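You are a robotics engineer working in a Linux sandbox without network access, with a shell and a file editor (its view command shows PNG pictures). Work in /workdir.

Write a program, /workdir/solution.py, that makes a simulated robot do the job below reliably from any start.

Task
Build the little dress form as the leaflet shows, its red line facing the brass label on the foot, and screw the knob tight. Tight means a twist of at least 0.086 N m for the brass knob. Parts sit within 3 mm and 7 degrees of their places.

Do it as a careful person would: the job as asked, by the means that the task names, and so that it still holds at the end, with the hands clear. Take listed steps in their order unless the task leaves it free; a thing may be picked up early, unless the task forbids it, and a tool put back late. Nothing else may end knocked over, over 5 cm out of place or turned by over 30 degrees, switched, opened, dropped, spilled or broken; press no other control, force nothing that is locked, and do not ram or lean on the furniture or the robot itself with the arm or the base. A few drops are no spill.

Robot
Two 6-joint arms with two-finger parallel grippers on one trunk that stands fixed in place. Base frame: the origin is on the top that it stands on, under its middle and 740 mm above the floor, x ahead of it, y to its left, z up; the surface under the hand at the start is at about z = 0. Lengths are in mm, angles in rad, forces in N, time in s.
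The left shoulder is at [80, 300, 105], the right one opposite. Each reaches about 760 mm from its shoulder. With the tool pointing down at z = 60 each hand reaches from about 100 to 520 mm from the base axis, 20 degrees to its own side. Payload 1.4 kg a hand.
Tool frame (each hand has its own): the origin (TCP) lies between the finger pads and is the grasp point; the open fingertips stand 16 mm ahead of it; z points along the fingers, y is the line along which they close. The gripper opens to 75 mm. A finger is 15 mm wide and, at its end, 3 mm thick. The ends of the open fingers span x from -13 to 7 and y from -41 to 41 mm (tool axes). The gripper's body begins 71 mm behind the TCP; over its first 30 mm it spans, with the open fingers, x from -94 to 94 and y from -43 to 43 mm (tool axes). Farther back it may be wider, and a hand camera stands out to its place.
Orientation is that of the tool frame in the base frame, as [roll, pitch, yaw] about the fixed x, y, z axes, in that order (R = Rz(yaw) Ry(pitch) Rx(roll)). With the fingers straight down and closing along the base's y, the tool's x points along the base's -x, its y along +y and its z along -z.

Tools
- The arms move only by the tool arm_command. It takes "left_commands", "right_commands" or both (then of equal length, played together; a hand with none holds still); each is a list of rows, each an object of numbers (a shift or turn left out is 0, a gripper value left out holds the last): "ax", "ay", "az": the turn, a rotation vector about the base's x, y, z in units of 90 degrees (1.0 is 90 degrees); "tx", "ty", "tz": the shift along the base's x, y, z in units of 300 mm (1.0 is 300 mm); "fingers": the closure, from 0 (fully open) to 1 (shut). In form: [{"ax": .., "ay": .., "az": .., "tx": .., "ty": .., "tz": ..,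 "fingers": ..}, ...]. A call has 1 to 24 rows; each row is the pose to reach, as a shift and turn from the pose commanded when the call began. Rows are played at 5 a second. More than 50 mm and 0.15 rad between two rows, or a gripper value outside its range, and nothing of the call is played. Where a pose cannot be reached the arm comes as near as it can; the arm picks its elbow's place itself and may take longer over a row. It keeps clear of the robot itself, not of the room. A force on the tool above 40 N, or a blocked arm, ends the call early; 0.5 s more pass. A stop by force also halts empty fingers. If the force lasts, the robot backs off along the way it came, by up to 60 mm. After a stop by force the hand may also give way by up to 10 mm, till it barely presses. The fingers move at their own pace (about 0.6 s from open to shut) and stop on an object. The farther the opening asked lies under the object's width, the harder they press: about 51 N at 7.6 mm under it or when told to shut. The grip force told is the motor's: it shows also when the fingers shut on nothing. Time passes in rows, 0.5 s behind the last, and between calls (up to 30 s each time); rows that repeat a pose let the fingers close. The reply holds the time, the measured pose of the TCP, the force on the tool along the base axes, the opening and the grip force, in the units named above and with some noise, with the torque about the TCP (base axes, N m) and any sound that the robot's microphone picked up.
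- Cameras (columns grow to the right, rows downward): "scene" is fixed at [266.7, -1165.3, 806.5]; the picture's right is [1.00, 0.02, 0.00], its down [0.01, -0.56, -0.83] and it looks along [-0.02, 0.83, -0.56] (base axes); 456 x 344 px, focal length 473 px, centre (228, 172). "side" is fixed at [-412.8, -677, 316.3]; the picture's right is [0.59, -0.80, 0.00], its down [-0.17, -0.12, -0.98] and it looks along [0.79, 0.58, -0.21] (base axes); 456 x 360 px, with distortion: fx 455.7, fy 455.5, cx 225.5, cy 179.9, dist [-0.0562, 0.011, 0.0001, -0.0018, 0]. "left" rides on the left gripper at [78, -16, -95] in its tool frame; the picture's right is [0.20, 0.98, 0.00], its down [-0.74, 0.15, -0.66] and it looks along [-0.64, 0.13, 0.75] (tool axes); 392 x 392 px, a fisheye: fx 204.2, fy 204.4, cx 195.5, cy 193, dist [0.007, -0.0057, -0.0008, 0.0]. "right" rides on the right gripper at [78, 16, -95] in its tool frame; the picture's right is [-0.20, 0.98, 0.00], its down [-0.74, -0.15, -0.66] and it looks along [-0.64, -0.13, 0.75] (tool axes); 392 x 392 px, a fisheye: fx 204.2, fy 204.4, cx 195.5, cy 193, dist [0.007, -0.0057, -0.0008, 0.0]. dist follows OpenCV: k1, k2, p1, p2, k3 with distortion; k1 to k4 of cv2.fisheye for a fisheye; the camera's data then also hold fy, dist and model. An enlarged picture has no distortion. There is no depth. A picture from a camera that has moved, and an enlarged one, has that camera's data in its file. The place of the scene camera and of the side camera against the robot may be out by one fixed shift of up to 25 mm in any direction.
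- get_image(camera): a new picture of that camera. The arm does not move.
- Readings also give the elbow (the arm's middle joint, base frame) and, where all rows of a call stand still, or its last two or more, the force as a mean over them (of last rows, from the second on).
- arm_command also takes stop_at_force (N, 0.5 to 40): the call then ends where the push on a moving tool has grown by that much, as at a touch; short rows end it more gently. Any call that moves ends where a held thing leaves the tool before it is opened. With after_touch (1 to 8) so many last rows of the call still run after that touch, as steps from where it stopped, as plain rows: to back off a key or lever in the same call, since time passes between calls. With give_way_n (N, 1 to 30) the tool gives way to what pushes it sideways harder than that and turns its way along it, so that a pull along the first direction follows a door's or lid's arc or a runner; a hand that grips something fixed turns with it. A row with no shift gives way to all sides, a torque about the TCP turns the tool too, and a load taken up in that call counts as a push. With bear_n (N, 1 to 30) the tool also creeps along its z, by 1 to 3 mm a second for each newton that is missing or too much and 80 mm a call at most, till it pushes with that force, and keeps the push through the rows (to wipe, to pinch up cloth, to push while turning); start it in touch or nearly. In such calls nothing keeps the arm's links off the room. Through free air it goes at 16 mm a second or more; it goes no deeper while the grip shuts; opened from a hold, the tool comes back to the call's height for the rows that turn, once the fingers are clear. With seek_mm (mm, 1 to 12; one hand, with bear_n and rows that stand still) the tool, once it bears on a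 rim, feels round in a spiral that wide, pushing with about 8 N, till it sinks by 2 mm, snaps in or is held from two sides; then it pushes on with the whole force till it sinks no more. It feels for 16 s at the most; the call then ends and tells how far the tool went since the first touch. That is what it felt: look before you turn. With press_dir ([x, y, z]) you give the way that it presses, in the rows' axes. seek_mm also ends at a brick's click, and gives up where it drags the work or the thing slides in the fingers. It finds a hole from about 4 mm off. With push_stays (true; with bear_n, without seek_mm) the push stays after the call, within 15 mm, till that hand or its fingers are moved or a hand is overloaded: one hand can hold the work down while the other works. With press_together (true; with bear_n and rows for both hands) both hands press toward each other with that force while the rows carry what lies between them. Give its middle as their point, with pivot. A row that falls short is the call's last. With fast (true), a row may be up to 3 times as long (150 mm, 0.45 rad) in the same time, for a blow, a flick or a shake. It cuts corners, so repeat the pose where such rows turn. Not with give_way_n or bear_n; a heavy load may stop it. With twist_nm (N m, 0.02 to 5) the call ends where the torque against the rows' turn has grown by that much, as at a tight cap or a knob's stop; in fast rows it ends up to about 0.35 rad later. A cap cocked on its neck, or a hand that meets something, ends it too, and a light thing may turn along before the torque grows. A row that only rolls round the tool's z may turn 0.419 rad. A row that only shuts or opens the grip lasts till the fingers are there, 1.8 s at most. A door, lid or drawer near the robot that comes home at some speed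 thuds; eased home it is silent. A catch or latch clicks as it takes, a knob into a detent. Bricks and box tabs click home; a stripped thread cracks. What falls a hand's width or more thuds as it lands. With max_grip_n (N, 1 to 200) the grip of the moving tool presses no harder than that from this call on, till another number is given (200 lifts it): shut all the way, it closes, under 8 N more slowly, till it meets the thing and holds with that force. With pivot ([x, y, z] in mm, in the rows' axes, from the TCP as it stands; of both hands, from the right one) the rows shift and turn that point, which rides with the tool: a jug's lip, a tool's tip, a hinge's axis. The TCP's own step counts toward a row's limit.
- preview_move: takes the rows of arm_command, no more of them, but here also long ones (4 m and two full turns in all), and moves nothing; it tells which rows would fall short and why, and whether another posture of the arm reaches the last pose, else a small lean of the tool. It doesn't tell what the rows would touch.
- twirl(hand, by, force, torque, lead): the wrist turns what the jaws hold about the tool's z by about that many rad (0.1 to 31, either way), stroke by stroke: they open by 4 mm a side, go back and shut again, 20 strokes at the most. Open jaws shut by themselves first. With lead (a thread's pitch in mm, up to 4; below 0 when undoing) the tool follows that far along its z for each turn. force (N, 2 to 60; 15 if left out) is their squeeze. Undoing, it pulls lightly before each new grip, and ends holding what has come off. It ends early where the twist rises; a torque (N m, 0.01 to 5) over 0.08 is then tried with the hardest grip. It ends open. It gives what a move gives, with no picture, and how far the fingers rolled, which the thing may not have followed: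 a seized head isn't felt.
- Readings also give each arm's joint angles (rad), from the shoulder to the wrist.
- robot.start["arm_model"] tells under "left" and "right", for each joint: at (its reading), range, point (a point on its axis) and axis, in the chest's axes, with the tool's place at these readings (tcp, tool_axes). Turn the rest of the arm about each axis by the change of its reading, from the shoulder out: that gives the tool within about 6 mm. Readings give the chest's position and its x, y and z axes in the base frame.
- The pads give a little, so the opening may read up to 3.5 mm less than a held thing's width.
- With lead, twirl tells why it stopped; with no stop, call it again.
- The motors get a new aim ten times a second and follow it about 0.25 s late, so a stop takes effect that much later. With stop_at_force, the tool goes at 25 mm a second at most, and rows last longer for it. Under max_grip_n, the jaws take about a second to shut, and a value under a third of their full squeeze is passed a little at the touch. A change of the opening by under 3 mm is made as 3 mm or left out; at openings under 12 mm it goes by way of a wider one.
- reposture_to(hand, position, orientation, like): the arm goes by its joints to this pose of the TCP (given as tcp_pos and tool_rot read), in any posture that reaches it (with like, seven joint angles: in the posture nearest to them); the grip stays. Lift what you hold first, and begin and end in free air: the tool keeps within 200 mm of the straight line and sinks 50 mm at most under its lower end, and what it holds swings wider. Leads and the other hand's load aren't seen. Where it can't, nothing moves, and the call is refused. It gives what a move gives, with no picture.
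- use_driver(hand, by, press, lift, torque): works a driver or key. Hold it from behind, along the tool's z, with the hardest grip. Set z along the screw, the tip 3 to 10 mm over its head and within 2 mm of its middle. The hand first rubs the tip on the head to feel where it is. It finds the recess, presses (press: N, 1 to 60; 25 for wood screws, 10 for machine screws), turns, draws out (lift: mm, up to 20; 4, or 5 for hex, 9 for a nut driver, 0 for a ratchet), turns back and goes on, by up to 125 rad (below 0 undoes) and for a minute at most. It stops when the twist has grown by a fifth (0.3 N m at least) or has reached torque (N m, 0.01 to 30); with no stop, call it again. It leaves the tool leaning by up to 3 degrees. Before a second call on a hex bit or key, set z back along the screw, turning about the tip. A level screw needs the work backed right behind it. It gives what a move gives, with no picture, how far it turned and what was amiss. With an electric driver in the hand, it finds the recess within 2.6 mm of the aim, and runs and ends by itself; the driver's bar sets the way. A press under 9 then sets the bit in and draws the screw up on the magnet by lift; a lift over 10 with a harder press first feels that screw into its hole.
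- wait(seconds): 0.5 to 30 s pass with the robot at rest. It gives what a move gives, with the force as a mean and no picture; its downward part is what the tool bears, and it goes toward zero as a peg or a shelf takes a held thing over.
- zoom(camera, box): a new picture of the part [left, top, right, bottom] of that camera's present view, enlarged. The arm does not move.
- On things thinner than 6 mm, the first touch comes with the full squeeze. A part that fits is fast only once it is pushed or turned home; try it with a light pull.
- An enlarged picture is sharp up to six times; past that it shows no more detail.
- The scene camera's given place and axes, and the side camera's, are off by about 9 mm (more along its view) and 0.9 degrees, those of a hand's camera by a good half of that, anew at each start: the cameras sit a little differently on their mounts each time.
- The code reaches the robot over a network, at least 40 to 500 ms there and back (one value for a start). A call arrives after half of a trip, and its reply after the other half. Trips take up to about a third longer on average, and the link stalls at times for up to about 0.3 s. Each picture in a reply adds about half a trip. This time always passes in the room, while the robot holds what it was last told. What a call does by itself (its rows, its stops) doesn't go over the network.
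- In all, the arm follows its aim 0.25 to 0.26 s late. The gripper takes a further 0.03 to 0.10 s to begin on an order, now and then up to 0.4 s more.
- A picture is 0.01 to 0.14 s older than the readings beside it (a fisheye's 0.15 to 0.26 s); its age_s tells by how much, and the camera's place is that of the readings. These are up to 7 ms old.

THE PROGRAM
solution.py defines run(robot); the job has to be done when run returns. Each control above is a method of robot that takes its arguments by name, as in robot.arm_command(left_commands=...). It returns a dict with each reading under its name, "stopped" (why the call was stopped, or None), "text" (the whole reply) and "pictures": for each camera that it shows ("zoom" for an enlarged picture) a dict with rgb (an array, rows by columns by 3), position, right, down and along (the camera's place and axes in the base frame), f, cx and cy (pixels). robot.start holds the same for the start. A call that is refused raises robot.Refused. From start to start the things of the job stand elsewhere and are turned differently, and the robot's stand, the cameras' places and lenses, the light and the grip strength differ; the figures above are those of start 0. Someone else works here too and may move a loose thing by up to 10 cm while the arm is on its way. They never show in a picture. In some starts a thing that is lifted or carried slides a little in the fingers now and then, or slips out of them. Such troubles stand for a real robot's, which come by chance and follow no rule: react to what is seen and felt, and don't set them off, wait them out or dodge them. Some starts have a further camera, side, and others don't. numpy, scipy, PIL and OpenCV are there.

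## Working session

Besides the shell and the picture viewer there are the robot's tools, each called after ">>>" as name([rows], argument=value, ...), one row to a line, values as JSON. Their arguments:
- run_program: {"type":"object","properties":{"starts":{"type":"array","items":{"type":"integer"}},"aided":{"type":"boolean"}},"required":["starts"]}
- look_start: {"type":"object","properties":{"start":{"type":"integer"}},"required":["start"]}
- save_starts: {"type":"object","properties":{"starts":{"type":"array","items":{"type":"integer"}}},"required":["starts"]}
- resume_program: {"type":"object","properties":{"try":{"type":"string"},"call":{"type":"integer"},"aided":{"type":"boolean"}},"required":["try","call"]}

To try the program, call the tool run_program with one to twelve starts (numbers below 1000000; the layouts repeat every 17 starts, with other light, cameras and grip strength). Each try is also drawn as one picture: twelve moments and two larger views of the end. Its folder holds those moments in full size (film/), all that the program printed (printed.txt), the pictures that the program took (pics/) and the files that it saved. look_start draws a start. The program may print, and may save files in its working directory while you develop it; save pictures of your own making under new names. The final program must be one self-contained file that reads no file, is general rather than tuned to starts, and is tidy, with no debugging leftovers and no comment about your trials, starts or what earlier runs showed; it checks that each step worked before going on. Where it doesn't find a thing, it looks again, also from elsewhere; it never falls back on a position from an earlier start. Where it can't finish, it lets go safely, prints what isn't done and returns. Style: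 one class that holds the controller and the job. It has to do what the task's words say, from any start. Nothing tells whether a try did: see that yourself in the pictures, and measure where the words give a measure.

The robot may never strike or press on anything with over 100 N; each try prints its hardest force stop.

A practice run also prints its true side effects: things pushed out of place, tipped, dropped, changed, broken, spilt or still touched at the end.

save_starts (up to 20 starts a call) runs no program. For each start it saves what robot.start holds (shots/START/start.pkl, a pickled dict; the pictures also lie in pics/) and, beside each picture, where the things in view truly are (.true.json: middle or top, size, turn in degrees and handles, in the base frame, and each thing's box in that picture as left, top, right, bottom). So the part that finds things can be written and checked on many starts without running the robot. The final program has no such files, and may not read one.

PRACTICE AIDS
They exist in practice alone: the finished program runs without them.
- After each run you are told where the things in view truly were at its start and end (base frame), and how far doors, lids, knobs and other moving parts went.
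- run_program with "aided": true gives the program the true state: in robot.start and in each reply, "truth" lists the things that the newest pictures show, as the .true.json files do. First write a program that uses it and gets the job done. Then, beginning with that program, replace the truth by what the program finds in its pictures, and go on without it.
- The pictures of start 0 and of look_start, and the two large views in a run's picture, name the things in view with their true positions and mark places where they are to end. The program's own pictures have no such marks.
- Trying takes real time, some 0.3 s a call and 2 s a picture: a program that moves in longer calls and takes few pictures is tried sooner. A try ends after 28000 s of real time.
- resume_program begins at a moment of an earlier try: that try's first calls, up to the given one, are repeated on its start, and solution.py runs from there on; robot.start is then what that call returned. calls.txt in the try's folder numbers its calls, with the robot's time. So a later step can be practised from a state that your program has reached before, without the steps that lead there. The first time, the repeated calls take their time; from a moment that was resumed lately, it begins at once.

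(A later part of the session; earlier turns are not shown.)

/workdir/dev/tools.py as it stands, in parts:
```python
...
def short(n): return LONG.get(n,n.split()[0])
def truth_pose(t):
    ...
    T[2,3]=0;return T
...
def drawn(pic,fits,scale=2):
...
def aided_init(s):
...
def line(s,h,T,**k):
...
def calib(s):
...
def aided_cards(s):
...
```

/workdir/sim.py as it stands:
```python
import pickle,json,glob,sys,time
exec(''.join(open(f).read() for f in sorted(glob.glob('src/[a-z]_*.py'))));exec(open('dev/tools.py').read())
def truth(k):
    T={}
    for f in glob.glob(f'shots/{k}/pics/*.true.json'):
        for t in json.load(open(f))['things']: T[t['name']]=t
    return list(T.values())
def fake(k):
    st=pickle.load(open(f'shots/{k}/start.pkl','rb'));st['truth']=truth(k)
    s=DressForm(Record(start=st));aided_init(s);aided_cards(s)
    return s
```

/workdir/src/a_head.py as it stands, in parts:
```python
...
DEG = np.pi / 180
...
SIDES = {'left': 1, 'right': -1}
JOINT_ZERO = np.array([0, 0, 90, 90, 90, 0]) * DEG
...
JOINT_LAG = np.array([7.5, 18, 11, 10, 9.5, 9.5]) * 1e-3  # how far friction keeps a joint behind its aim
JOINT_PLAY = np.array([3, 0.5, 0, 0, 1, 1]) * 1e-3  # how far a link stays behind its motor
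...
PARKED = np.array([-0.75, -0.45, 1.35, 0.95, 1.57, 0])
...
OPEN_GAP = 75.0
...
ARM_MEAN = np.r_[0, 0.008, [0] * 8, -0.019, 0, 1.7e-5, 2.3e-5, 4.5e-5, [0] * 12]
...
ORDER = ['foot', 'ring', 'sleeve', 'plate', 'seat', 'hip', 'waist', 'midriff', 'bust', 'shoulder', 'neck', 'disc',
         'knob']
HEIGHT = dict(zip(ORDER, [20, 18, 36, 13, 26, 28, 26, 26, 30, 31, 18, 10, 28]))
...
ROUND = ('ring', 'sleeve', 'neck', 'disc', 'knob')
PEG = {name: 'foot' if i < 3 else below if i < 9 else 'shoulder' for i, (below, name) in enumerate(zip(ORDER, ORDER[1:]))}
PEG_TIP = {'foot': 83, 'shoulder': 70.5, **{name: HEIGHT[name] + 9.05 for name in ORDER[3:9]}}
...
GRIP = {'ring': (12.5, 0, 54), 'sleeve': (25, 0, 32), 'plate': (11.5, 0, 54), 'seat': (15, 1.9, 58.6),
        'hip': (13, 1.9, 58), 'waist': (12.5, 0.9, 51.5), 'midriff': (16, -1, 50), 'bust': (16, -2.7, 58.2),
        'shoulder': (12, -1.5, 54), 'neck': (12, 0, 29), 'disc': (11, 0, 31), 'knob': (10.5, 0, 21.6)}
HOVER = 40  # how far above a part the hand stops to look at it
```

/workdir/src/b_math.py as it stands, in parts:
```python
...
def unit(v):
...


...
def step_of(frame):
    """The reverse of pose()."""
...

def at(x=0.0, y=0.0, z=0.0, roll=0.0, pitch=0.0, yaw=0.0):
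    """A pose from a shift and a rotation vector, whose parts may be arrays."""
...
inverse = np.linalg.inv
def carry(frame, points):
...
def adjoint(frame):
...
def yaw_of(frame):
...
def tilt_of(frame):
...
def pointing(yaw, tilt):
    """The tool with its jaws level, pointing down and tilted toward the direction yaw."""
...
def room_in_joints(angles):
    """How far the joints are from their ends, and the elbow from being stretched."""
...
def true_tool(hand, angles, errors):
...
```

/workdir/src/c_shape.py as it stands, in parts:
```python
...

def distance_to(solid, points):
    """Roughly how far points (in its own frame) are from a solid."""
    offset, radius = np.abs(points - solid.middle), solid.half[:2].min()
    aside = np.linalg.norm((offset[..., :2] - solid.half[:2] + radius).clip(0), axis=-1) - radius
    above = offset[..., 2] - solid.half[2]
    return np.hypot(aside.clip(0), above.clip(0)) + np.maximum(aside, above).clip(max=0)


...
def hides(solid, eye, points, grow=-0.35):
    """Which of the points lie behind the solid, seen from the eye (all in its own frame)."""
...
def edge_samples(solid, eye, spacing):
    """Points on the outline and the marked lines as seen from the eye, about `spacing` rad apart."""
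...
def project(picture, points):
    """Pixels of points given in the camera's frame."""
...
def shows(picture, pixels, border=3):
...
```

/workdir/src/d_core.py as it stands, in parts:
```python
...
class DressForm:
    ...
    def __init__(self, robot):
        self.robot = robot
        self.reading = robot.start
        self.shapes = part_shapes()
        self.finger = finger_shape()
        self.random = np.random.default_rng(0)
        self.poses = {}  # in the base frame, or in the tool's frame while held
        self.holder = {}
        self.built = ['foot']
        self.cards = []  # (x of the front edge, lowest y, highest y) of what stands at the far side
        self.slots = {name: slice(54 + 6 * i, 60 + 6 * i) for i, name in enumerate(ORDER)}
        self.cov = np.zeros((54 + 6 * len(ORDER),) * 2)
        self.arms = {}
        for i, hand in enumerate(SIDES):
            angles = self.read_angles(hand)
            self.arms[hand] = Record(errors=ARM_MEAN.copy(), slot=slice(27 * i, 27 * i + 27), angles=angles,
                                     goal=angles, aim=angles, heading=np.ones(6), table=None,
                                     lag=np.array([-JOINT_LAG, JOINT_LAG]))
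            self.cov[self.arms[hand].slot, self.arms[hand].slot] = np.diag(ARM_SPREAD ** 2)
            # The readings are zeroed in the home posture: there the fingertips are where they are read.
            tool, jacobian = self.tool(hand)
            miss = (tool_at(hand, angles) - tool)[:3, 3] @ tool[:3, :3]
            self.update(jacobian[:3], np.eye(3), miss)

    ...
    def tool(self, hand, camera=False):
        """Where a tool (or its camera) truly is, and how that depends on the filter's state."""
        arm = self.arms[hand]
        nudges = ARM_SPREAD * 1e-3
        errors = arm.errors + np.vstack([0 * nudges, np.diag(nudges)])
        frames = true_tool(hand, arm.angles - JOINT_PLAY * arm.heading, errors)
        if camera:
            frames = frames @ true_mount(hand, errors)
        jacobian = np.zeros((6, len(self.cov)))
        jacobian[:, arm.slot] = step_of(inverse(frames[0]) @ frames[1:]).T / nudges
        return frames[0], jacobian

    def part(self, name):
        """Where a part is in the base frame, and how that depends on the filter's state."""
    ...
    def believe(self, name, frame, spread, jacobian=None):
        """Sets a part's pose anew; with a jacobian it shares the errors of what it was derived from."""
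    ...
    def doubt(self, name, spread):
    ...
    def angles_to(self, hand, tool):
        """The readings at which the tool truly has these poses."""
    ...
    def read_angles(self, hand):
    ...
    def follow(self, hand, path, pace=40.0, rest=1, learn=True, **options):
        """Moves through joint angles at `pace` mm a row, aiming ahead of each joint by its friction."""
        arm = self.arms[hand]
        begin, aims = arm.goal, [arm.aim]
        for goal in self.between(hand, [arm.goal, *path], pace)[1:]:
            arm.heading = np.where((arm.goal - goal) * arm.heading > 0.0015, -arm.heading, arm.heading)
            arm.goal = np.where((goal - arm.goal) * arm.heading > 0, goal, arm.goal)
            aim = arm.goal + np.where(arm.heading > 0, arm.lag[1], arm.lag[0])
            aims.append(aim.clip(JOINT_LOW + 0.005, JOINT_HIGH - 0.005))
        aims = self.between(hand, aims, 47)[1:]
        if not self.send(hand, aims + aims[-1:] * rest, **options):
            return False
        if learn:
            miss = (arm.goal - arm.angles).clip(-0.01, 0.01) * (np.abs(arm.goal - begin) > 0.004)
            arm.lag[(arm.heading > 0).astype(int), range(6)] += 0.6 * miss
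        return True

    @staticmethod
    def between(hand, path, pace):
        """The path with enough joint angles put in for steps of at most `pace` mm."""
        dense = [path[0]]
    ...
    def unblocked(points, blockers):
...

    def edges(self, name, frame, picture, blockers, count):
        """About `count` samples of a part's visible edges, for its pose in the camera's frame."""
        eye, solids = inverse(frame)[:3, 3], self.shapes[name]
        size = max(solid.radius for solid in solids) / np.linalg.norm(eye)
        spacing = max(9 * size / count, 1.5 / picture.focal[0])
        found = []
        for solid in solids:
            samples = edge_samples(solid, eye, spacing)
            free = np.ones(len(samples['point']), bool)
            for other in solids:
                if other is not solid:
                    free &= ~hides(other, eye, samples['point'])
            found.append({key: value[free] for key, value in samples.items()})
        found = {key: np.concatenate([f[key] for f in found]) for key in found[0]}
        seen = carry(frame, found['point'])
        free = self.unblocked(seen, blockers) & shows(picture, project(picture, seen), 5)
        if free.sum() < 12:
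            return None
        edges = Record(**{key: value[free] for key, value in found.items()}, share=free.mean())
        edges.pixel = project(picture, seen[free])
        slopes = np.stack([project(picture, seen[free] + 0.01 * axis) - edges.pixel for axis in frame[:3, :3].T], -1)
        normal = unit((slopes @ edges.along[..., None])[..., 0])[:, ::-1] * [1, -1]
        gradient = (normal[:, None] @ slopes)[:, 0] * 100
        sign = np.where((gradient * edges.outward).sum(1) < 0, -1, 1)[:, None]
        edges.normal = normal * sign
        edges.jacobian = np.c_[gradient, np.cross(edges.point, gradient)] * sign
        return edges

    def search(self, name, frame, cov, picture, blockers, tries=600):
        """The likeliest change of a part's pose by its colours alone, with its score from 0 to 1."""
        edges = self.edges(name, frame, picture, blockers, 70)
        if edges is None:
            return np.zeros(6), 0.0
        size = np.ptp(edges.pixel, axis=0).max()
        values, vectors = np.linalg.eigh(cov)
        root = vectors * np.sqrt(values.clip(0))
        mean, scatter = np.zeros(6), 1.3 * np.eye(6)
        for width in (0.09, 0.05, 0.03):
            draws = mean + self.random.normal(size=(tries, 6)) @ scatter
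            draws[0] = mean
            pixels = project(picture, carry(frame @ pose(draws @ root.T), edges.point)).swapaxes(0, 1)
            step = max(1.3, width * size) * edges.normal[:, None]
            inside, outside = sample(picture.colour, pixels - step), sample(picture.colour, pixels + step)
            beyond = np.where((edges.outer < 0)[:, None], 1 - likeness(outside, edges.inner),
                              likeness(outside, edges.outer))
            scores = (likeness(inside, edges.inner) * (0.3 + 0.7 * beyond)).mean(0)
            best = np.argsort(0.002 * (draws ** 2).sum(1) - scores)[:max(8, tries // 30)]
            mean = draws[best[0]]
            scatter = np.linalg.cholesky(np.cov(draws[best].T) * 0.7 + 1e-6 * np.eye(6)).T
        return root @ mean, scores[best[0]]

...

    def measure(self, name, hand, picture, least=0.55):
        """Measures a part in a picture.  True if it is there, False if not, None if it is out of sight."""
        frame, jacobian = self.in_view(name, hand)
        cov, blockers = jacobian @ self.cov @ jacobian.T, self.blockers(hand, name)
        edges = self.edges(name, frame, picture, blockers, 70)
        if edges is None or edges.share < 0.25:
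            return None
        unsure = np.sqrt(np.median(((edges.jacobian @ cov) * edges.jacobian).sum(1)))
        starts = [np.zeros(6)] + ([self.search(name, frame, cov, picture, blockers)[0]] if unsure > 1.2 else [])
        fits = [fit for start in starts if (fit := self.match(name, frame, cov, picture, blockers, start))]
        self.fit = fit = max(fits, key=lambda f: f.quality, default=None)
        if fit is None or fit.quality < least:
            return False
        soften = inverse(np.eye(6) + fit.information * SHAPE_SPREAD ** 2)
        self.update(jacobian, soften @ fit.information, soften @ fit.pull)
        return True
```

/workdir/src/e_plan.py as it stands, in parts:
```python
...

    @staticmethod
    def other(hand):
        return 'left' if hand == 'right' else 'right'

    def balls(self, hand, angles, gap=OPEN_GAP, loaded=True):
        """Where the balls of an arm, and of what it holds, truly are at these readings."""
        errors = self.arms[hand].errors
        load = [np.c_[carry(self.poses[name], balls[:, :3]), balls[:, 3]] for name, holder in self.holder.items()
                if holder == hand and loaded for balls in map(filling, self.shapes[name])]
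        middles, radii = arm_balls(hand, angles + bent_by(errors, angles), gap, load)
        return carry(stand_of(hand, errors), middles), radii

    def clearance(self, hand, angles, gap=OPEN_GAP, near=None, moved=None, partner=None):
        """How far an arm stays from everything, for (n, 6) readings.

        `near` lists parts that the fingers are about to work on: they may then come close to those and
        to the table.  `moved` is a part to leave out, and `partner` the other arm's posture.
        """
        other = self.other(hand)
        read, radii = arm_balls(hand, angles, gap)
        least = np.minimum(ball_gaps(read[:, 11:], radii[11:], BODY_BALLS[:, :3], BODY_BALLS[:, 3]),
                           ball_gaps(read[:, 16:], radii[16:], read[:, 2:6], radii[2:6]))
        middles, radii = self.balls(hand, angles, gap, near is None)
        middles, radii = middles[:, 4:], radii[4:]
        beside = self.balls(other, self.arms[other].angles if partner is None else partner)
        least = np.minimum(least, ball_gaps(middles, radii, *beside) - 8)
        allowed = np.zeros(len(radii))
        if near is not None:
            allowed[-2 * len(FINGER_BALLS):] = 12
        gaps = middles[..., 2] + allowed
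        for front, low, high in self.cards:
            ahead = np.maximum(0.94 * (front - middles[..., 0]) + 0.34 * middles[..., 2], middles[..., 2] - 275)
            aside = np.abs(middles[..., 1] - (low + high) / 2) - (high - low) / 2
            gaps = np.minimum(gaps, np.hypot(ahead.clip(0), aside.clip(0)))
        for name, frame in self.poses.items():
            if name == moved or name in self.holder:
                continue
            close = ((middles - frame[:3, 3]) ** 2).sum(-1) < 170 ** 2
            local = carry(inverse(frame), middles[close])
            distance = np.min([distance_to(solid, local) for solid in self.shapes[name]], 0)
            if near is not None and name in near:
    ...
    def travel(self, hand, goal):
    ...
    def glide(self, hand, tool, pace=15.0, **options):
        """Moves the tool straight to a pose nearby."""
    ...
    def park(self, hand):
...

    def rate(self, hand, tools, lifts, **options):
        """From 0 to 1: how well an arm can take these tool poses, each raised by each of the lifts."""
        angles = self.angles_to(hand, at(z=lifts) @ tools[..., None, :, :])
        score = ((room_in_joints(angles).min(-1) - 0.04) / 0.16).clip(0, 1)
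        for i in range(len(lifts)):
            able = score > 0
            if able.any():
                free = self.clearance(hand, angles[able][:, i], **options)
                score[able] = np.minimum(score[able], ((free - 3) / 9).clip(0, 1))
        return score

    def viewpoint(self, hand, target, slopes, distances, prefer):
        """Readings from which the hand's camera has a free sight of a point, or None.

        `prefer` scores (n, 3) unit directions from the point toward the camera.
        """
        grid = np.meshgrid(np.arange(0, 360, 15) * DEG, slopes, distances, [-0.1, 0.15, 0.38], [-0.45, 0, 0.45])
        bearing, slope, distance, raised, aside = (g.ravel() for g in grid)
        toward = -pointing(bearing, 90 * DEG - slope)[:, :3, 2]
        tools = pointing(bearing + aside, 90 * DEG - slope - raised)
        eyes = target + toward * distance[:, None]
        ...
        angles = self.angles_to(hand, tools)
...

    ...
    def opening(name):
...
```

```bash
cd /workdir; python - <<'E'
s=open('src/d_core.py').read()
def rep(a,b,cnt=1):
    global s
    assert s.count(a)>=1,a
    s=s.replace(a,b) if cnt==0 else s.replace(a,b,cnt)
rep("frames = true_tool(hand, arm.angles - JOINT_PLAY * arm.heading, errors)","frames = true_tool(hand, arm.angles, errors)")
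rep("""            angles = self.read_angles(hand)
            moved""","""            angles = self.read_angles(hand) - JOINT_PLAY * arm.heading
            moved""")
rep("""            angles = self.read_angles(hand)
            self.arms[hand] = Record(errors=ARM_MEAN.copy(), slot=slice(27 * i, 27 * i + 27), angles=angles,
                                     goal=angles, aim=angles, heading=np.ones(6), table=None,
                                     lag=np.array([-JOINT_LAG, JOINT_LAG]))""",
"""            angles = self.read_angles(hand) - JOINT_PLAY
            self.arms[hand] = Record(errors=ARM_MEAN.copy(), slot=slice(27 * i, 27 * i + 27), angles=angles,
                                     goal=angles, aim=angles, heading=np.ones(6), table=None,
                                     lag=np.outer([-1, 1], JOINT_LAG + JOINT_PLAY))""")
rep("""        if learn:
            miss = (arm.goal - arm.angles).clip(-0.01, 0.01) * (np.abs(arm.goal - begin) > 0.004)
            arm.lag[(arm.heading > 0).astype(int), range(6)] += 0.6 * miss
        return True""","""        if learn:
            miss = (arm.goal - arm.angles).clip(-0.012, 0.012)
            shared = min(0.6, np.abs(arm.goal - begin).max() / 0.4)
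            arm.lag += miss * np.where(np.outer([-1, 1], arm.heading) > 0, 1, shared)
            middle, width = arm.lag.mean(0), np.ptp(arm.lag, axis=0).clip(JOINT_LAG, 4 * JOINT_LAG)
            arm.lag = middle.clip(-0.03, 0.03) + np.outer([-0.5, 0.5], width)
            arm.goal = arm.goal - miss
        return True""")
i=s.index("    def edges(self");j=s.index("        edges = Record(**{key: value[free]")
s=s[:i]+'''    def edges(self, name, frame, picture, blockers, count):
        """About `count` samples of a part's visible edges, for its pose in the camera's frame."""
        eye, solids = inverse(frame)[:3, 3], self.shapes[name]
        spacing = 9 * max(solid.radius for solid in solids) / np.linalg.norm(eye) / count
        for _ in range(2):
            found = []
            for solid in solids:
                samples = edge_samples(solid, eye, max(spacing, 1.5 / picture.focal[0]))
                free = np.ones(len(samples['point']), bool)
                for other in solids:
                    if other is not solid:
                        free &= ~hides(other, eye, samples['point'])
                found.append({key: value[free] for key, value in samples.items()})
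            found = {key: np.concatenate([f[key] for f in found]) for key in found[0]}
            seen = carry(frame, found['point'])
            free = shows(picture, project(picture, seen), 5)
            free[free] = self.unblocked(seen[free], blockers)
            if not 2 < free.sum() < count / 2:
                break
            spacing *= max(0.2, free.sum() / count)
        if free.sum() < 12:
            return None
'''+s[j:]
rep("""        if edges is None or edges.share < 0.25:
            return None
""","""        if edges is None:
            return None
""")
rep("""        starts = [np.zeros(6)] + ([self.search""","""        if edges.share < (0.25 if unsure > 3 else 0.05):
            return None
        starts = [np.zeros(6)] + ([self.search""")
rep("""        if fit is None or fit.quality < least:
            return False
""","""        if fit is None or fit.quality < least:
            return False if edges.share > 0.25 else None
""")
rep('''    def measure(self, name, hand, picture, least=0.55):''','''    def measure(self, name, hand, picture, least=0.55):''')
s+='''
    def look_at(self, hand, names, points=None):
        """Measures parts in one enlarged picture, which shows these points or else the whole parts."""
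        if points is None:
            points = np.vstack([self.corners(name) for name in names])
        picture = self.picture(hand, points)
        return [self.measure(name, hand, picture) for name in names]

    def corners(self, name, margin=4):
        points = np.vstack([solid.points for solid in self.shapes[name]])
        box = np.meshgrid(*zip(points.min(0) - margin, points.max(0) + margin))
        return carry(self.part(name)[0], np.stack(box, -1).reshape(-1, 3))
'''
open('src/d_core.py','w').write(s)

s=open('src/e_plan.py').read()
i=s.index("    def rate(self");j=s.index("    def viewpoint")
s=s[:i]+'''    def settle(self, hand, tool):
        """Comes down onto a pose with every joint arriving from one side, which makes friction repeatable."""
        goal, above = self.angles_to(hand, at(z=[0, 6]) @ tool)
        heading = np.where(np.abs(goal - above) > 0.001, np.sign(goal - above), self.arms[hand].heading)
        back = goal - heading * np.maximum(np.abs(goal - above), 0.009)
        return room_in_joints(goal) > 0.005 and self.follow(hand, [back, back, back, goal], 4, rest=2)

    def rate(self, hand, tools, lifts, gaps, **options):
        """From 0 to 1: how well an arm can take these tool poses, each raised by each of the lifts."""
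        angles = self.angles_to(hand, at(z=lifts) @ tools[..., None, :, :])
        score = ((room_in_joints(angles).min(-1) - 0.03) / 0.15).clip(0, 1)
        gaps = np.broadcast_to(gaps, score.shape)
        for gap in np.unique(gaps):
            for i in range(len(lifts)):
                able = np.argwhere((score > 0) & (gaps == gap))
                for first in range(0, len(able), 400):
                    some = tuple(able[first:first + 400].T)
                    free = self.clearance(hand, angles[some][:, i], gap, partner=PARKED, **options)
                    score[some] = np.minimum(score[some], ((free - 1) / 10).clip(0, 1))
        return score * (1 - 0.05 * np.nan_to_num(np.abs(angles[..., 0, 4:] - JOINT_ZERO[4:]).sum(-1)))

'''+s[j:]
i=s.index("    @staticmethod\n    def grasps")
s=s[:i]+'''    @staticmethod
    def grasps(name):
        """The ways to grip a part: the tool's poses in its frame, the widths, and how good they are."""
        z, y, width = GRIP[name]
        holds = [(z, y, width, yaw, 1) for yaw in ([0] if name in ROUND else [0, 180])]
        if name == 'shoulder':
            holds += [(55, 0, 5.5, yaw, 0.55) for yaw in range(0, 360, 30)]
        elif name not in ROUND:
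            holds += [(HEIGHT[name] + 11.5, 0, 21.9 if yaw % 180 else 11.9, yaw, 0.7) for yaw in (0, 90, 180, 270)]
        tilts = np.arange(-135, 136, 3) if name == 'knob' else np.arange(-45, 70, 3 if name in ROUND else 6)
        z, y, width, yaw, worth, tilt = np.array([(*hold, tilt) for hold in holds for tilt in tilts]).T
        return Record(tools=at(y=y, z=z) @ pointing(yaw * DEG, tilt * DEG) @ at(z=-9), widths=width,
                      worth=worth * (1 - 0.002 * np.abs(tilt - 33)))

    @staticmethod
    def spins(name, frame):
        """The turns about its own axis that leave a part the same, and the jaws level."""
        if name not in ROUND:
            return np.array([0, np.pi] if name == 'plate' else [0])
        if abs(frame[2, 2]) < 0.8:
            return np.array([np.arctan2(-frame[2, 1], -frame[2, 0])])
        return np.arange(0, 360, 15) * DEG

    def seat(self, name):
        """Where a part belongs, with the height of its peg's tip above that."""
        peg = PEG[name]
        height = sum(HEIGHT[n] for n in ORDER[ORDER.index(peg):ORDER.index(name)])
        return self.poses[peg] @ at(z=height), PEG_TIP[peg] - height

    def rate_grasps(self, hand, name, frames, tools, widths, on_stack=False):
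        """For each of (n, 4, 4) places of a part and each grasp: the score and the best spin."""
        spins = self.spins(name, frames[0])
        lifts = [0, self.seat(name)[1] + 12] if on_stack else [0, HOVER / 2, HOVER]
        score = self.rate(hand, frames[:, None, None] @ at(yaw=spins)[:, None] @ tools, lifts, opening(widths),
                          near=self.built[-2:] + [PEG[name]], moved=name)
        return score.max(1), spins[score.argmax(1)]

    def free_places(self, name):
        """Poses in which a part may be set down on the table as it rests now, the roomiest first."""
        spots = np.stack(np.meshgrid(np.arange(210, 451, 30), np.arange(-450, 451, 30), 15), -1).reshape(-1, 3)
        room = np.min([distance_to(self.shapes[n][0], carry(inverse(frame), spots)) for n, frame in self.poses.items()
                       if n != name and n not in self.holder], 0)
        room = np.minimum(room, 90 - np.hypot(spots[:, 0] - 330, spots[:, 1] / 3) / 10)
        chosen = []
        for i in np.argsort(-room):
            if room[i] > 58 and len(chosen) < 8 and all(np.linalg.norm(spots[i] - spot) > 85 for spot in chosen):
                chosen.append(spots[i])
        lying = name == 'knob' and name not in self.holder and tilt_of(self.poses[name]) > 0.5
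        yaws = np.arange(0, 360, 30) * DEG if lying or name not in ROUND else np.zeros(1)
        resting = at(z=GRIP[name][2] / 2, pitch=90 * DEG) if lying else np.eye(4)
        return np.array([at(*spot[:2], yaw=yaw) @ resting for spot in chosen for yaw in yaws])

    def plan(self, name):
        """The best next carry of a part: onto the stack, or to a place from where that is possible."""
        grasps, frame = self.grasps(name), self.poses[name]
        take, give, plans = {}, {}, []

        def propose(score, hand, k, place, turn):
            spin = take[hand][1][0, k]
            plans.append(Record(score=score, hand=hand, grip=at(yaw=spin) @ grasps.tools[k], width=grasps.widths[k],
                                place=place if place is None else place @ at(yaw=turn - spin)))

        for hand in SIDES:
            take[hand] = self.rate_grasps(hand, name, frame[None], grasps.tools, grasps.widths)
            give[hand] = self.rate_grasps(hand, name, self.seat(name)[0][None], grasps.tools, grasps.widths, True)
            score = np.minimum(take[hand][0][0], give[hand][0][0]) * grasps.worth
            propose(score.max(), hand, score.argmax(), None, 0)
        places = self.free_places(name)
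        if max(plan.score for plan in plans) < 0.5 and len(places):
            def through(hand, ends):
                """The score of each place with the best grasp that also suits the other end of the way."""
                ks = np.flatnonzero(ends > 0)
                ks = ks[np.argsort(-ends[ks] * grasps.worth[ks])][:40]
                if not len(ks):
                    return np.zeros((3, len(places)))
                score, turns = self.rate_grasps(hand, name, places, grasps.tools[ks], grasps.widths[ks])
                score = np.minimum(score, ends[ks]) * grasps.worth[ks]
                best = score.argmax(1)
                return score.max(1), ks[best], turns[range(len(places)), best]

            onward = np.max([through(hand, give[hand][0][0])[0] for hand in SIDES], 0)
            for hand in SIDES:
                first, ks, turns = through(hand, take[hand][0][0])
                score = 0.75 * np.minimum(first, onward) ** 0.8 * np.maximum(first, onward) ** 0.2
                i = score.argmax()
                propose(score[i], hand, int(ks[i]), places[i], turns[i])
        best = max(plans, key=lambda plan: plan.score)
        return best if best.score > 0 else None
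'''
open('src/e_plan.py','w').write(s)
s=open('src/c_shape.py').read()
rep('''def distance_to(''','''def opening(width):
    """How far the jaws open to take something of that width."""
    return np.minimum(OPEN_GAP, width + 22)


def distance_to(''')
open('src/c_shape.py','w').write(s)
E
cat > t3.py <<'E'
from sim import *
for k in map(int,sys.argv[1:]):
    s=fake(k);t=time.time();out=[]
    for h in SIDES: s.arms[h].angles=s.arms[h].goal=PARKED
    for n in ORDER[1:]:
        o=n[:4]+':'
        for _ in range(3):
            p=s.plan(n)
            if p is None: o+='NONE';break
            o+='%s%d%s/%.1f'%(p.hand[0],round(180-tilt_of(p.grip)/DEG),'' if p.width==GRIP[n][2] else 'T',p.score)
            if p.place is None: break
            s.poses[n]=p.place;o+='>'
        s.poses[n]=s.seat(n)[0];s.built.append(n);out.append(o)
    print(k,'%.0fs'%(time.time()-t),' '.join(out),flush=True)
E
export OMP_NUM_THREADS=1 OPENBLAS_NUM_THREADS=1; python t3.py 0 1 2 3 4 5 6 7 8 > /tmp/a & python t3.py 9 10 11 12 13 14 15 16 >/tmp/b; wait; cat /tmp/a /tmp/b
```

```text
0 5s ring:r33/1.0 slee:l33/1.0 plat:r33/1.0 seat:l33T/0.6 hip:r15/0.7>r33/0.9 wais:r33T/0.5>r33/0.9 midr:r15/0.7>r33/0.9 bust:l33/0.7>r33/1.0 shou:r33/0.9 neck:r42/1.0 disc:l33/0.7>r42/1.0 knob:r54/0.6
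1 5s ring:l33/1.0 slee:r33/1.0 plat:r27/1.0 seat:l3/0.7 hip:r33/0.7>r33/0.9 wais:l33T/0.7 midr:r27T/0.2>r33/1.0 bust:l33/0.7>r33/1.0 shou:l45/0.7>r33/0.9 neck:l42/0.9 disc:l42/1.0 knob:l135/0.5>l78/0.9
2 4s ring:l33/1.0 slee:l33/1.0 plat:l33/1.0 seat:l27/1.0 hip:r33/0.7>l33/1.0 wais:l21/0.9 midr:r33/0.7>l33/1.0 bust:l3/0.7>l33/0.9 shou:r33/0.7>l39/0.9 neck:l42/0.9 disc:l42/0.9 knob:l102/0.8
3 3s ring:r36/1.0 slee:l33/1.0 plat:r39/0.9 seat:l15/0.8 hip:r45/0.9 wais:r45/0.9 midr:l33/0.5>l39T/0.7 bust:l45T/0.6 shou:r21/0.4>l45T/0.5 neck:l45/0.6 disc:l45/0.6 knob:l57/0.9
4 4s ring:r33/1.0 slee:l21/0.8 plat:r33/0.9 seat:l33/0.9 hip:r33/0.7>l39/0.9 wais:l33/0.9 midr:r33/0.7>r45/0.9 bust:l45/0.9 shou:l45/0.7 neck:l45/1.0 disc:l24/0.7>l45/1.0 knob:r69/0.9
5 5s ring:r18/0.9 slee:r33/0.9 plat:l33/0.9 seat:l33/0.9 hip:r33T/0.5>l33/1.0 wais:l33/0.9 midr:r33/0.7>l39/1.0 bust:l45/0.9 shou:r33/0.6>l45/0.8 neck:r48/0.4 disc:r48/0.3 knob:r96/0.8
6 3s ring:r33/1.0 slee:r39/1.0 plat:r33/1.0 seat:l33/0.9 hip:r33/0.9 wais:l33/0.7>r33/0.9 midr:r33/0.9 bust:l33/0.7>r39/0.9 shou:r45/0.9 neck:l45/0.5 disc:l24/0.5>l45/0.6 knob:NONE
7 4s ring:l33/1.0 slee:r39/1.0 plat:r33/0.9 seat:l21/0.9 hip:r33/0.9 wais:l33/0.9 midr:l9T/0.5>l39/0.9 bust:l45/0.9 shou:l45/0.6>r45/0.7 neck:l45/0.8 disc:l45/0.9 knob:NONE
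8 5s ring:r33/1.0 slee:l18/0.8 plat:l45/0.9 seat:l33/0.9 hip:l39/1.0 wais:l33/0.7>r39/0.9 midr:l33/1.0 bust:l33/0.5>l33/0.7 shou:l15/0.6>l45/0.9 neck:l48/0.4 disc:l45/0.4 knob:l75/0.9
9 1s ring:r27/0.8 slee:l33/1.0 plat:r33/0.9 seat:l33/0.9 hip:r9/0.9 wais:l33T/0.5 midr:r33/0.9 bust:r33/0.9 shou:r33/0.7 neck:r42/0.9 disc:r42/1.0 knob:l54/0.8
10 4s ring:r33/1.0 slee:r33/1.0 plat:r33/0.9 seat:l33T/0.7 hip:r33/0.9 wais:l33T/0.7 midr:r33T/0.7 bust:l33/0.5>l39T/0.7 shou:r33/0.4>r45T/0.5 neck:r45/0.7 disc:l3/0.6>r45/0.7 knob:r123/0.6>r78/0.9
11 3s ring:r33/1.0 slee:l21/0.9 plat:r21/0.8 seat:l9/0.5 hip:r33/0.9 wais:l39T/0.6 midr:r33/0.9 bust:l33/0.9 shou:r33/0.7>l39/0.9 neck:r45/1.0 disc:l45/1.0 knob:NONE
12 5s ring:l33/1.0 slee:l33/1.0 plat:l27T/0.6 seat:l33/0.9 hip:r15/0.6>r9/0.9 wais:l33/0.7>r33/1.0 midr:r33/0.9 bust:l33/0.7>r33/0.9 shou:r21/0.7>r33/1.0 neck:r42/1.0 disc:l42/1.0 knob:l129/0.6>l78/0.9
13 3s ring:l33/1.0 slee:l33/1.0 plat:r45/0.9 seat:l3/0.8 hip:l9/0.6 wais:l33/0.5>l33T/0.7 midr:l39T/0.7 bust:l33T/0.7 shou:l45/0.4>l45T/0.5 neck:l45/0.9 disc:l42/0.7 knob:l120/0.6>l78/0.9
14 4s ring:r33/1.0 slee:l33/1.0 plat:l33T/0.7 seat:l33/0.9 hip:r39/0.9 wais:r45/0.9 midr:r27/0.6>r45/0.8 bust:l33/0.5>l33T/0.7 shou:l57T/0.5 neck:l42/1.0 disc:l42/1.0 knob:NONE
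15 3s ring:r33/1.0 slee:l33/1.0 plat:r33/0.9 seat:l33/0.9 hip:l9/0.8 wais:r33/0.7>l33/0.9 midr:l45T/0.6 bust:l27/0.7>l33/0.9 shou:r3/0.7>l39/0.9 neck:l42/1.0 disc:l42/1.0 knob:r81/0.9
16 5s ring:l33/1.0 slee:l33/1.0 plat:r33/0.7>l33/1.0 seat:l3/0.9 hip:r33/0.7>l33/0.9 wais:r33/0.7>l33/0.9 midr:l33/0.9 bust:l33/0.7>l33/0.9 shou:r33/0.7>l33/1.0 neck:l42/1.0 disc:l42/1.0 knob:r90/0.9
```

```bash
cd /workdir; python - <<'E'
s=open('src/e_plan.py').read()
s=s.replace("return np.array([np.arctan2(-frame[2, 1], -frame[2, 0])])","return np.arctan2(frame[2, 1], frame[2, 0]) + np.array([0, np.pi])")
open('src/e_plan.py','w').write(s)
E
export OMP_NUM_THREADS=1 OPENBLAS_NUM_THREADS=1; python t3.py 6 7 1 > /tmp/a & python t3.py 11 14 12 >/tmp/b; wait; cat /tmp/a /tmp/b | sed 's/ring.*disc/ /'; tail -30 runs/011_start0/printed.txt; head -20 runs/011_start0/calls.txt; cat dev/x2.py
```

```text
6 4s  :l24/0.5>l45/0.6 knob:l51/0.6>r57/0.9
7 3s  :l45/0.9 knob:r75/0.7
1 3s  :l42/1.0 knob:r63/0.7
11 3s  :l45/1.0 knob:l45/0.6>r57/0.9
14 3s  :l42/1.0 knob:l60/0.7
12 5s  :l42/1.0 knob:r78/0.6
unreachable left [511.   233.36 159.  ] [nan nan nan nan nan nan]
unreachable line left [511.   233.36 159.  ] [nan nan nan nan nan nan]
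unreachable right [ 407.69 -288.14  159.  ] [-0.03  0.52  1.04  1.64  1.61  0.67]
hip gap 56.4 11.2 [ 1.69  5.64 -3.54 -0.01 -0.   -0.01]
unreachable line right [ 407.84 -287.87  139.  ] [-0.02  0.5   1.14  1.55  1.61  0.67]
True 0.9563492063492064 [ 0.73 -6.12  0.63  0.03  0.34 -0.42]
False 0.1893491124260355
unreachable right [ 407.84 -287.87  159.  ] [-0.02  0.53  1.03  1.65  1.61  0.67]
unreachable line right [ 407.84 -287.87  159.  ] [-0.02  0.53  1.03  1.65  1.61  0.67]
unreachable right [ 197.96 -404.1   159.  ] [-0.78 -0.29  1.95  1.55  1.63  1.26]
shoulder gap 53.5 10.7 [ 7.46 -1.04  1.31  0.01 -0.01  0.  ]
True 0.989247311827957 [ 0.75 -0.6   0.48  0.47 -0.07  0.5 ]
True 1.0
unreachable right [ 196.87 -404.41  159.  ] [-0.79 -0.3   1.95  1.55  1.63  1.25]
unreachable line right [ 196.87 -404.41  159.  ] [-0.79 -0.3   1.95  1.55  1.63  1.25]
unreachable right [ 518.53 -172.89  159.  ] [nan nan nan nan nan nan]
unreachable line right [ 518.53 -172.89   94.  ] [nan nan nan nan nan nan]
unreachable line right [ 518.52 -172.88   44.  ] [nan nan nan nan nan nan]
unreachable line right [ 518.52 -172.88   19.  ] [nan nan nan nan nan nan]
ring gap 53.5 11.9 [ 368.54 -130.03    1.31    0.02    0.      2.31]
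unreachable line right [ 518.52 -172.88  139.  ] [nan nan nan nan nan nan]
Traceback (most recent call last):
  File "solution.py", line 757, in run
    line(s,h,at(z=120)@G);pic=s.picture(h,box(s,n));r=s.measure(n,h,pic);save('held_'+n,drawn(pic,[s.fit]));print(r,s.fit.quality,step_of(inverse(before)@s.poses[n])*[1,1,1,57,57,57])
                                                                                                                    ^^^^^^^^^^^^^
AttributeError: 'NoneType' object has no attribute 'quality'
1 0.9 s reposture_to
2 1.0 s get_image
3 3.2 s arm_command
4 3.3 s get_image
5 6.0 s arm_command
6 6.2 s get_image
7 10.1 s arm_command
8 10.3 s get_image
9 13.5 s arm_command
10 13.7 s get_image
11 14.1 s get_image
12 16.6 s arm_command
13 16.7 s get_image
14 17.8 s reposture_to
15 17.9 s get_image
16 19.9 s arm_command
17 20.0 s get_image
18 22.7 s arm_command
19 22.8 s get_image
20 26.8 s arm_command
def run(robot):
    s=DressForm(robot);aided_init(s);calib(s);log=[]
    for h,names in (('left',['seat','plate','neck','disc']),('right',['hip','shoulder','ring','knob'])):
        g=SIDES[h];o='right' if g>0 else 'left'
        for n in names:
            goto(s,o,at(300,-330*g,250)@pointing(0,30*DEG))
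            P=s.poses[n];c=carry(P,np.array([[0,0,8 if n=='knob' else 0.]]))[0];rad=np.arctan2(c[1]-300*g,c[0]-60)
            yaw=yaw_of(P) if n in('seat','plate','hip','shoulder') else np.arctan2(P[1,2],P[0,2]) if n=='knob' else rad
            if abs(wrapped(yaw-rad))>np.pi/2: yaw+=np.pi
            G=at(c[0],c[1],19)@pointing(yaw,0)
            goto(s,h,at(z=140)@G);line(s,h,at(z=75)@G);look_all(s,h);s.measure(n,h,s.picture(h,box(s,n)));
            c=carry(s.poses[n],np.array([[0,0,8 if n=='knob' else 0.]]))[0];G=at(c[0],c[1],19)@pointing(yaw,0)
            line(s,h,at(z=25)@G);line(s,h,G,pace=10);s.set_jaws(h,0,15);print(n,'gap',s.gap(h),s.reading[h+'_finger_force'],step_of(inverse(G)@s.tool(h)[0]))
            hold(s,h,n);before=s.poses[n]
            line(s,h,at(z=120)@G);pic=s.picture(h,box(s,n));r=s.measure(n,h,pic);save('held_'+n,drawn(pic,[s.fit]));print(r,s.fit.quality,step_of(inverse(before)@s.poses[n])*[1,1,1,57,57,57])
            goto(s,h,at(330,150*g,230)@pointing(-60*g*DEG,45*DEG))
            goto(s,h,at(350,20*g,215)@pointing(-80*g*DEG,(100 if n!='knob' else 60)*DEG))
            goto(s,o,at(350,-80*g,275)@pointing(80*g*DEG,45*DEG))
            pic=s.picture(o,box(s,n));r=s.measure(n,o,pic,.3);print(r,s.fit.quality if s.fit else 0)
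            log.append((n,pic,s.in_view(n,o)[0]))
            goto(s,o,at(300,-330*g,250)@pointing(0,30*DEG))
            goto(s,h,at(330,150*g,230)@pointing(-60*g*DEG,45*DEG))
            goto(s,h,at(z=140)@G);line(s,h,at(z=20)@G);line(s,h,G,pace=10);s.set_jaws(h,75);letgo(s,n);line(s,h,at(z=140)@G)
    pickle.dump(log,open('under.pkl','wb'))
```

```bash
cd /workdir; cat > src/g_handle.py <<'E'

    # ------------------------------------------------------------ handling parts

    def hold(self, name, hand):
        """Notes that a part now rides with a tool."""
        (tool, of_tool), (part, of_part) = self.tool(hand), self.part(name)
        frame = inverse(tool) @ part
        self.believe(name, frame, IN_JAWS, of_part - adjoint(inverse(frame)) @ of_tool)
        self.holder[name] = hand

    def let_go(self, name):
        frame, jacobian = self.part(name)
        self.believe(name, frame, np.zeros(6), jacobian)
        hand = self.holder.pop(name)
        self.set_jaws(hand, opening(self.gap(hand)))

    def lose(self, name):
        """Forgets where a part is, but for a hint where to look first."""
        self.hints[name] = self.part(name)[0][:3, 3]
        if name in self.holder:
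            self.set_jaws(self.holder.pop(name), OPEN_GAP)
        del self.poses[name]

    def back_off(self, hand):
        tool = self.tool(hand)[0]
        return self.glide(hand, at(z=12) @ tool @ at(z=-35)) or self.glide(hand, tool @ at(z=-35))

    def still_held(self, name):
        """Measures how a part sits in the jaws now; it is given up as lost if they are empty."""
        hand = self.holder[name]
        if self.gap(hand) > 2:
            for scale in (0.5, 2, 6):
                self.doubt(name, scale * IN_JAWS)
                if self.look_at(hand, [name], self.corners(name, 4 * scale + 2))[0]:
                    return True
        self.lose(name)
        return False

    def pick(self, name, plan):
        hand = plan.hand

        def grip(height):
            return at(z=height) @ self.poses[name] @ plan.grip

        self.park(self.other(hand))
        self.set_jaws(hand, opening(plan.width))
        if not self.travel(hand, self.angles_to(hand, grip(HOVER))) or not self.confirm(hand, name):
            return False
        if not (self.glide(hand, grip(HOVER - 10)) and self.glide(hand, grip(7), rest=2)
                and self.look_at(hand, [name])[0] and self.glide(hand, grip(0), 4)):
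            self.back_off(hand)
            return False
        self.set_jaws(hand, 0, SQUEEZE.get(name, 30))
        if not -6 < self.gap(hand) - plan.width < 3:
            self.set_jaws(hand, opening(plan.width))
            self.doubt(name, [3, 3, 0, 0, 0, 0.1])
            self.back_off(hand)
            return False
        self.hold(name, hand)
        self.glide(hand, at(z=HOVER) @ self.tool(hand)[0])
        return self.still_held(name)

    def set_down(self, name, place):
        hand = self.holder[name]

        def tool(height):
            return at(z=height) @ place @ inverse(self.poses[name])

        if not self.travel(hand, self.angles_to(hand, tool(HOVER))) or not self.still_held(name):
            return False
        if not (self.glide(hand, tool(7), rest=2) and self.glide(hand, tool(0.5), 4, learn=False)):
            return False
        self.let_go(name)
        self.believe(name, place, on_table(place, 2, 0.04))
        self.back_off(hand)
        return True

    # ------------------------------------------------------------ building

    def watch_from_aside(self, hand, target):
        """Brings the other hand's camera to where it sees a point at right angles to this hand's."""
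        watcher = self.other(hand)
        own = unit((self.tool(hand, True)[0][:3, 3] - target)[:2])
        goal = self.viewpoint(watcher, target, np.array([5, 15, 28]) * DEG, [135, 170, 215, 280],
                              lambda toward: 1.5 * np.abs(toward[:, :2] @ [own[1], -own[0]]))
        return [hand, watcher] if goal is not None and self.travel(watcher, goal) else [hand]

    def watch(self, name, hands):
        """Measures a part against the one whose peg takes it; true if a camera saw both."""
        peg = PEG[name]
        self.doubt(peg, [0.1, 0.1, 0.02, 0.001, 0.001, 0.002] * np.array(0.2 if peg == 'foot' else 1))
        tip = self.poses[peg] @ at(z=PEG_TIP[peg])
        around = carry(tip, np.array([[0, 0, -30.0]])) if peg in ('foot', 'shoulder') else self.corners(peg)
        points = np.vstack([self.corners(name), around])
        return any([all(self.look_at(hand, [name, peg], points)) for hand in hands])

    def align(self, name, turn, hands):
        """Steers a held part until it hangs just over its peg."""
        for attempt in range(9):
            self.doubt(name, 0.05 * IN_JAWS)
            if not self.watch(name, hands):
                self.doubt(PEG[name], [1.5, 1.5, 0.5, 0.01, 0.01, 0.03])
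                if not self.still_held(name):
                    return False
                continue
            seat, tip = self.seat(name)
            goal = seat @ at(z=tip + 1.5, yaw=turn)
            miss = step_of(inverse(goal) @ self.part(name)[0])
            off = np.hypot(*miss[:2]) + 4 * np.hypot(*miss[3:5]) + (name not in ROUND) * 8 * abs(miss[5])
            if abs(miss[2]) < 1.2 and off < 0.3 + 0.05 * attempt:
                return True
            self.settle(hands[0], goal @ inverse(self.poses[name]))
        return False

    def lower(self, name, turn, hands):
        """Slides an aligned part down its peg; false if it does not go on."""
        hand = hands[0]
        seat, tip = self.seat(name)

        def sink_to(height):
            tool = self.tool(hand)[0]
            drop = height - (inverse(seat) @ self.part(name)[0])[2, 3]
            self.glide(hand, at(*drop * seat[:3, 2]) @ tool, 3, learn=False)

        sink_to(tip - 4)
        self.doubt(name, 0.4 * IN_JAWS)
        self.doubt(PEG[name], [0.4, 0.4, 0.1, 0.004, 0.004, 0.005])
        self.watch(name, hands)
        seat = self.seat(name)[0]
        if (inverse(seat) @ self.part(name)[0])[2, 3] > tip - 1.5:
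            return False
        for height in np.linspace(tip - 4, 0.8, int(tip / 15) + 2)[1:]:
            self.glide(hand, seat @ at(z=height, yaw=turn) @ inverse(self.poses[name]), 4, learn=False)
            if (inverse(seat) @ self.part(name)[0])[2, 3] > height + 3:
                break
        return True

    def seated(self, name, hands):
        """Whether a part that was let go lies on the one below it."""
        peg = PEG[name]
        seat, of_peg = self.seat(name)[0], self.part(peg)[1]
        resting = seat @ at(yaw=yaw_of(inverse(seat) @ self.poses[name]))
        shared = adjoint(inverse(resting) @ self.poses[peg]) @ of_peg
        self.believe(name, resting, [0.5, 0.5, 2.5, 0.03, 0.03, 0.03], shared)
        if not any([self.look_at(hand, [name, peg], self.corners(name, 12))[0] for hand in hands]):
            return False
        miss = step_of(inverse(self.seat(name)[0]) @ self.poses[name])
        return np.hypot(*miss[:2]) < 2 and abs(miss[2]) < 1.5 and np.hypot(*miss[3:5]) < 2.5 * DEG

    def put_on(self, name):
        """Carries a held part to the stack and sets it on its peg."""
        hand = self.holder[name]
        seat, tip = self.seat(name)
        turns = self.spins(name, seat)
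        tools = seat @ at(yaw=turns) @ inverse(self.poses[name])
        scores = self.rate(hand, tools, [0, tip + 12], opening(self.gap(hand)), near=self.built[-2:] + [PEG[name]])
        turn = turns[scores.argmax()]
        if not self.travel(hand, self.angles_to(hand, at(z=tip + 12) @ tools[scores.argmax()])):
            return False
        if not self.still_held(name):
            return False
        hands = self.watch_from_aside(hand, carry(seat, np.array([[0, 0, tip]]))[0])
        for _ in range(4):
            if not self.align(name, turn, hands):
                return False
            if self.lower(name, turn, hands):
                break
            self.glide(hand, at(z=10) @ self.tool(hand)[0], 4, learn=False)
        else:
            return False
        self.let_go(name)
        done = self.seated(name, hands)
        self.back_off(hand)
        return done
E
cat >> src/a_head.py <<'E'
SQUEEZE = {'ring': 12}  # grip forces other than the usual 30 N
IN_JAWS = np.array([1.2, 1.2, 1.2, 0.03, 0.03, 0.03])  # how far a part may shift as the jaws close on it
E
cat >> src/b_math.py <<'E'


def on_table(frame, shift, turn):
    """The spread, in its own axes, of a part that may be shifted and turned on the table."""
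    up = np.abs(frame[2, :3])
    return np.r_[0.05 + shift * np.sqrt(1 - up.clip(max=1) ** 2), 0.001 + turn * up]
E
python - <<'E'
s=open('/workdir/src/d_core.py').read()
s=s.replace("        self.holder = {}\n","        self.holder = {}\n        self.hints = {}\n")
s=s.replace("self.fit = fit = max(","fit = max(")
open('/workdir/src/d_core.py','w').write(s)
E
cat > dev/trace.py <<'E'

import time
class Traced(DressForm):
    depth=0;shots=0;keep=True;fits=[];last=None;line=[]
    def say(s,*a):
        s.flush();print('%6.0f'%s.reading['clock'],' '*s.depth+' '.join(str(x) for x in a))
    def flush(s):
        if s.last is not None:
            if s.keep: cv2.imwrite('p%03d.jpg'%s.shots,drawn(s.last,s.fits)[...,::-1],[1,88])
            if s.line: print('      ',' '*s.depth+'p%03d'%s.shots,' '.join(s.line))
        s.last=None;s.fits=[];s.line=[]
    def picture(s,hand,points=None):
        s.flush();s.shots+=1;s.last=super().picture(hand,points);s.line=[hand[0]];return s.last
    def match(s,*a):
        f=super().match(*a);s.tried.append(f);return f
    tried=[]
    def measure(s,name,hand,picture,least=0.55):
        s.tried=[];r=super().measure(name,hand,picture,least)
        f=max([f for f in s.tried if f],key=lambda f:f.quality,default=None)
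        if f: s.fits.append(f);s.line.append('%s%s %.2f'%({True:'',False:'!',None:'?'}[r],name[:4],f.quality))
        return r
    def take_reading(s,reply):
        super().take_reading(reply)
        if reply.get('stopped'): s.say('STOPPED',reply['stopped'])
        if 'out of reach' in reply['text']: s.say('OUT OF REACH')
        for l in reply['text'].split('\n'):
            if 'sound' in l.lower() or 'heard' in l.lower(): s.say('SOUND',l[:150])
    def rel(s,name):
        return (step_of(inverse(s.seat(name)[0])@s.part(name)[0]@at(yaw=0 if name not in ROUND+('plate',) else -np.round(yaw_of(inverse(s.seat(name)[0])@s.part(name)[0])/(15*DEG))*15*DEG))*[1,1,1,57.3,57.3,57.3])
    def watch(s,name,hands):
        r=super().watch(name,hands);s.say('watch',r,s.rel(name),'F',s.reading[hands[0]+'_contact_force']);return r
    def seated(s,name,hands):
        s.say('before',s.rel(name));r=super().seated(name,hands);s.say('seated',r,s.rel(name));return r
    def set_jaws(s,hand,gap,force=200):
        r=super().set_jaws(hand,gap,force)
        if gap==0: s.say('gap',s.gap(hand),s.reading[hand+'_finger_force'])
        return r
    def plan(s,name):
        p=super().plan(name)
        s.say('plan',name,s.poses[name][:3,3],p and '%s tilt %d w %.0f score %.2f'%(p.hand,180-tilt_of(p.grip)/DEG,p.width,p.score),p and p.place is not None and p.place[:2,3]);return p
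def traced(name,always):
    f=getattr(DressForm,name)
    def g(s,*a,**k):
        if always: s.say(name,*[x for x in a if isinstance(x,str)]);s.depth+=1
        r=f(s,*a,**k)
        if always: s.depth-=1
        if r is False or (r is None and name in('viewpoint','route')): s.say(name,'FAILED',*[x for x in a if isinstance(x,str)])
        return r
    setattr(Traced,name,g)
for n in 'pick set_down put_on lose locate survey screw'.split():
    if hasattr(DressForm,n): traced(n,True)
for n in 'travel glide settle align lower still_held viewpoint route confirm'.split():
    if hasattr(DressForm,n): traced(n,False)
E
cat > dev/x4.py <<'E'

class Aided(Traced):
    def confirm(s,hand,name):
        pic=s.picture(hand);seen={n:s.measure(n,hand,pic) for n in sorted(s.poses,key=lambda n:n!=name)}
        if seen[name]: return True
        s.lose(name);return False
    def locate(s,name):
        for cam in ('scene','left','right'):
            for t in s.robot.get_image(camera=cam)['truth']:
                if short(t['name'])==name:
                    s.say('truth',t);T=truth_pose(t);s.believe(name,T,on_table(T,1.5,.02));return t['tilt']<5 or name=='knob'
def build(s,names):
    for n in names:
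        for _ in range(6):
            if n not in s.poses and not s.locate(n): return False
            p=s.plan(n)
            if p is None: return False
            if not s.pick(n,p): continue
            if p.place is not None: s.set_down(n,p.place)
            elif s.put_on(n): s.built.append(n);break
            if n in s.holder: return False
        else: return False
    return True
def run(robot):
    s=Aided(robot);aided_init(s);aided_cards(s);calib(s)
    ok=build(s,ORDER[1:-1]);s.say('built',s.built)
    for h in SIDES: s.park(h)
    pickle.dump({k:v for k,v in s.__dict__.items() if k not in('robot','reading','last','fits','tried')},open('state.pkl','wb'))
E
./mk dev/tools.py dev/trace.py dev/x4.py; python -c "import ast;ast.parse(open('solution.py').read())"
```

```text
(no output)
```

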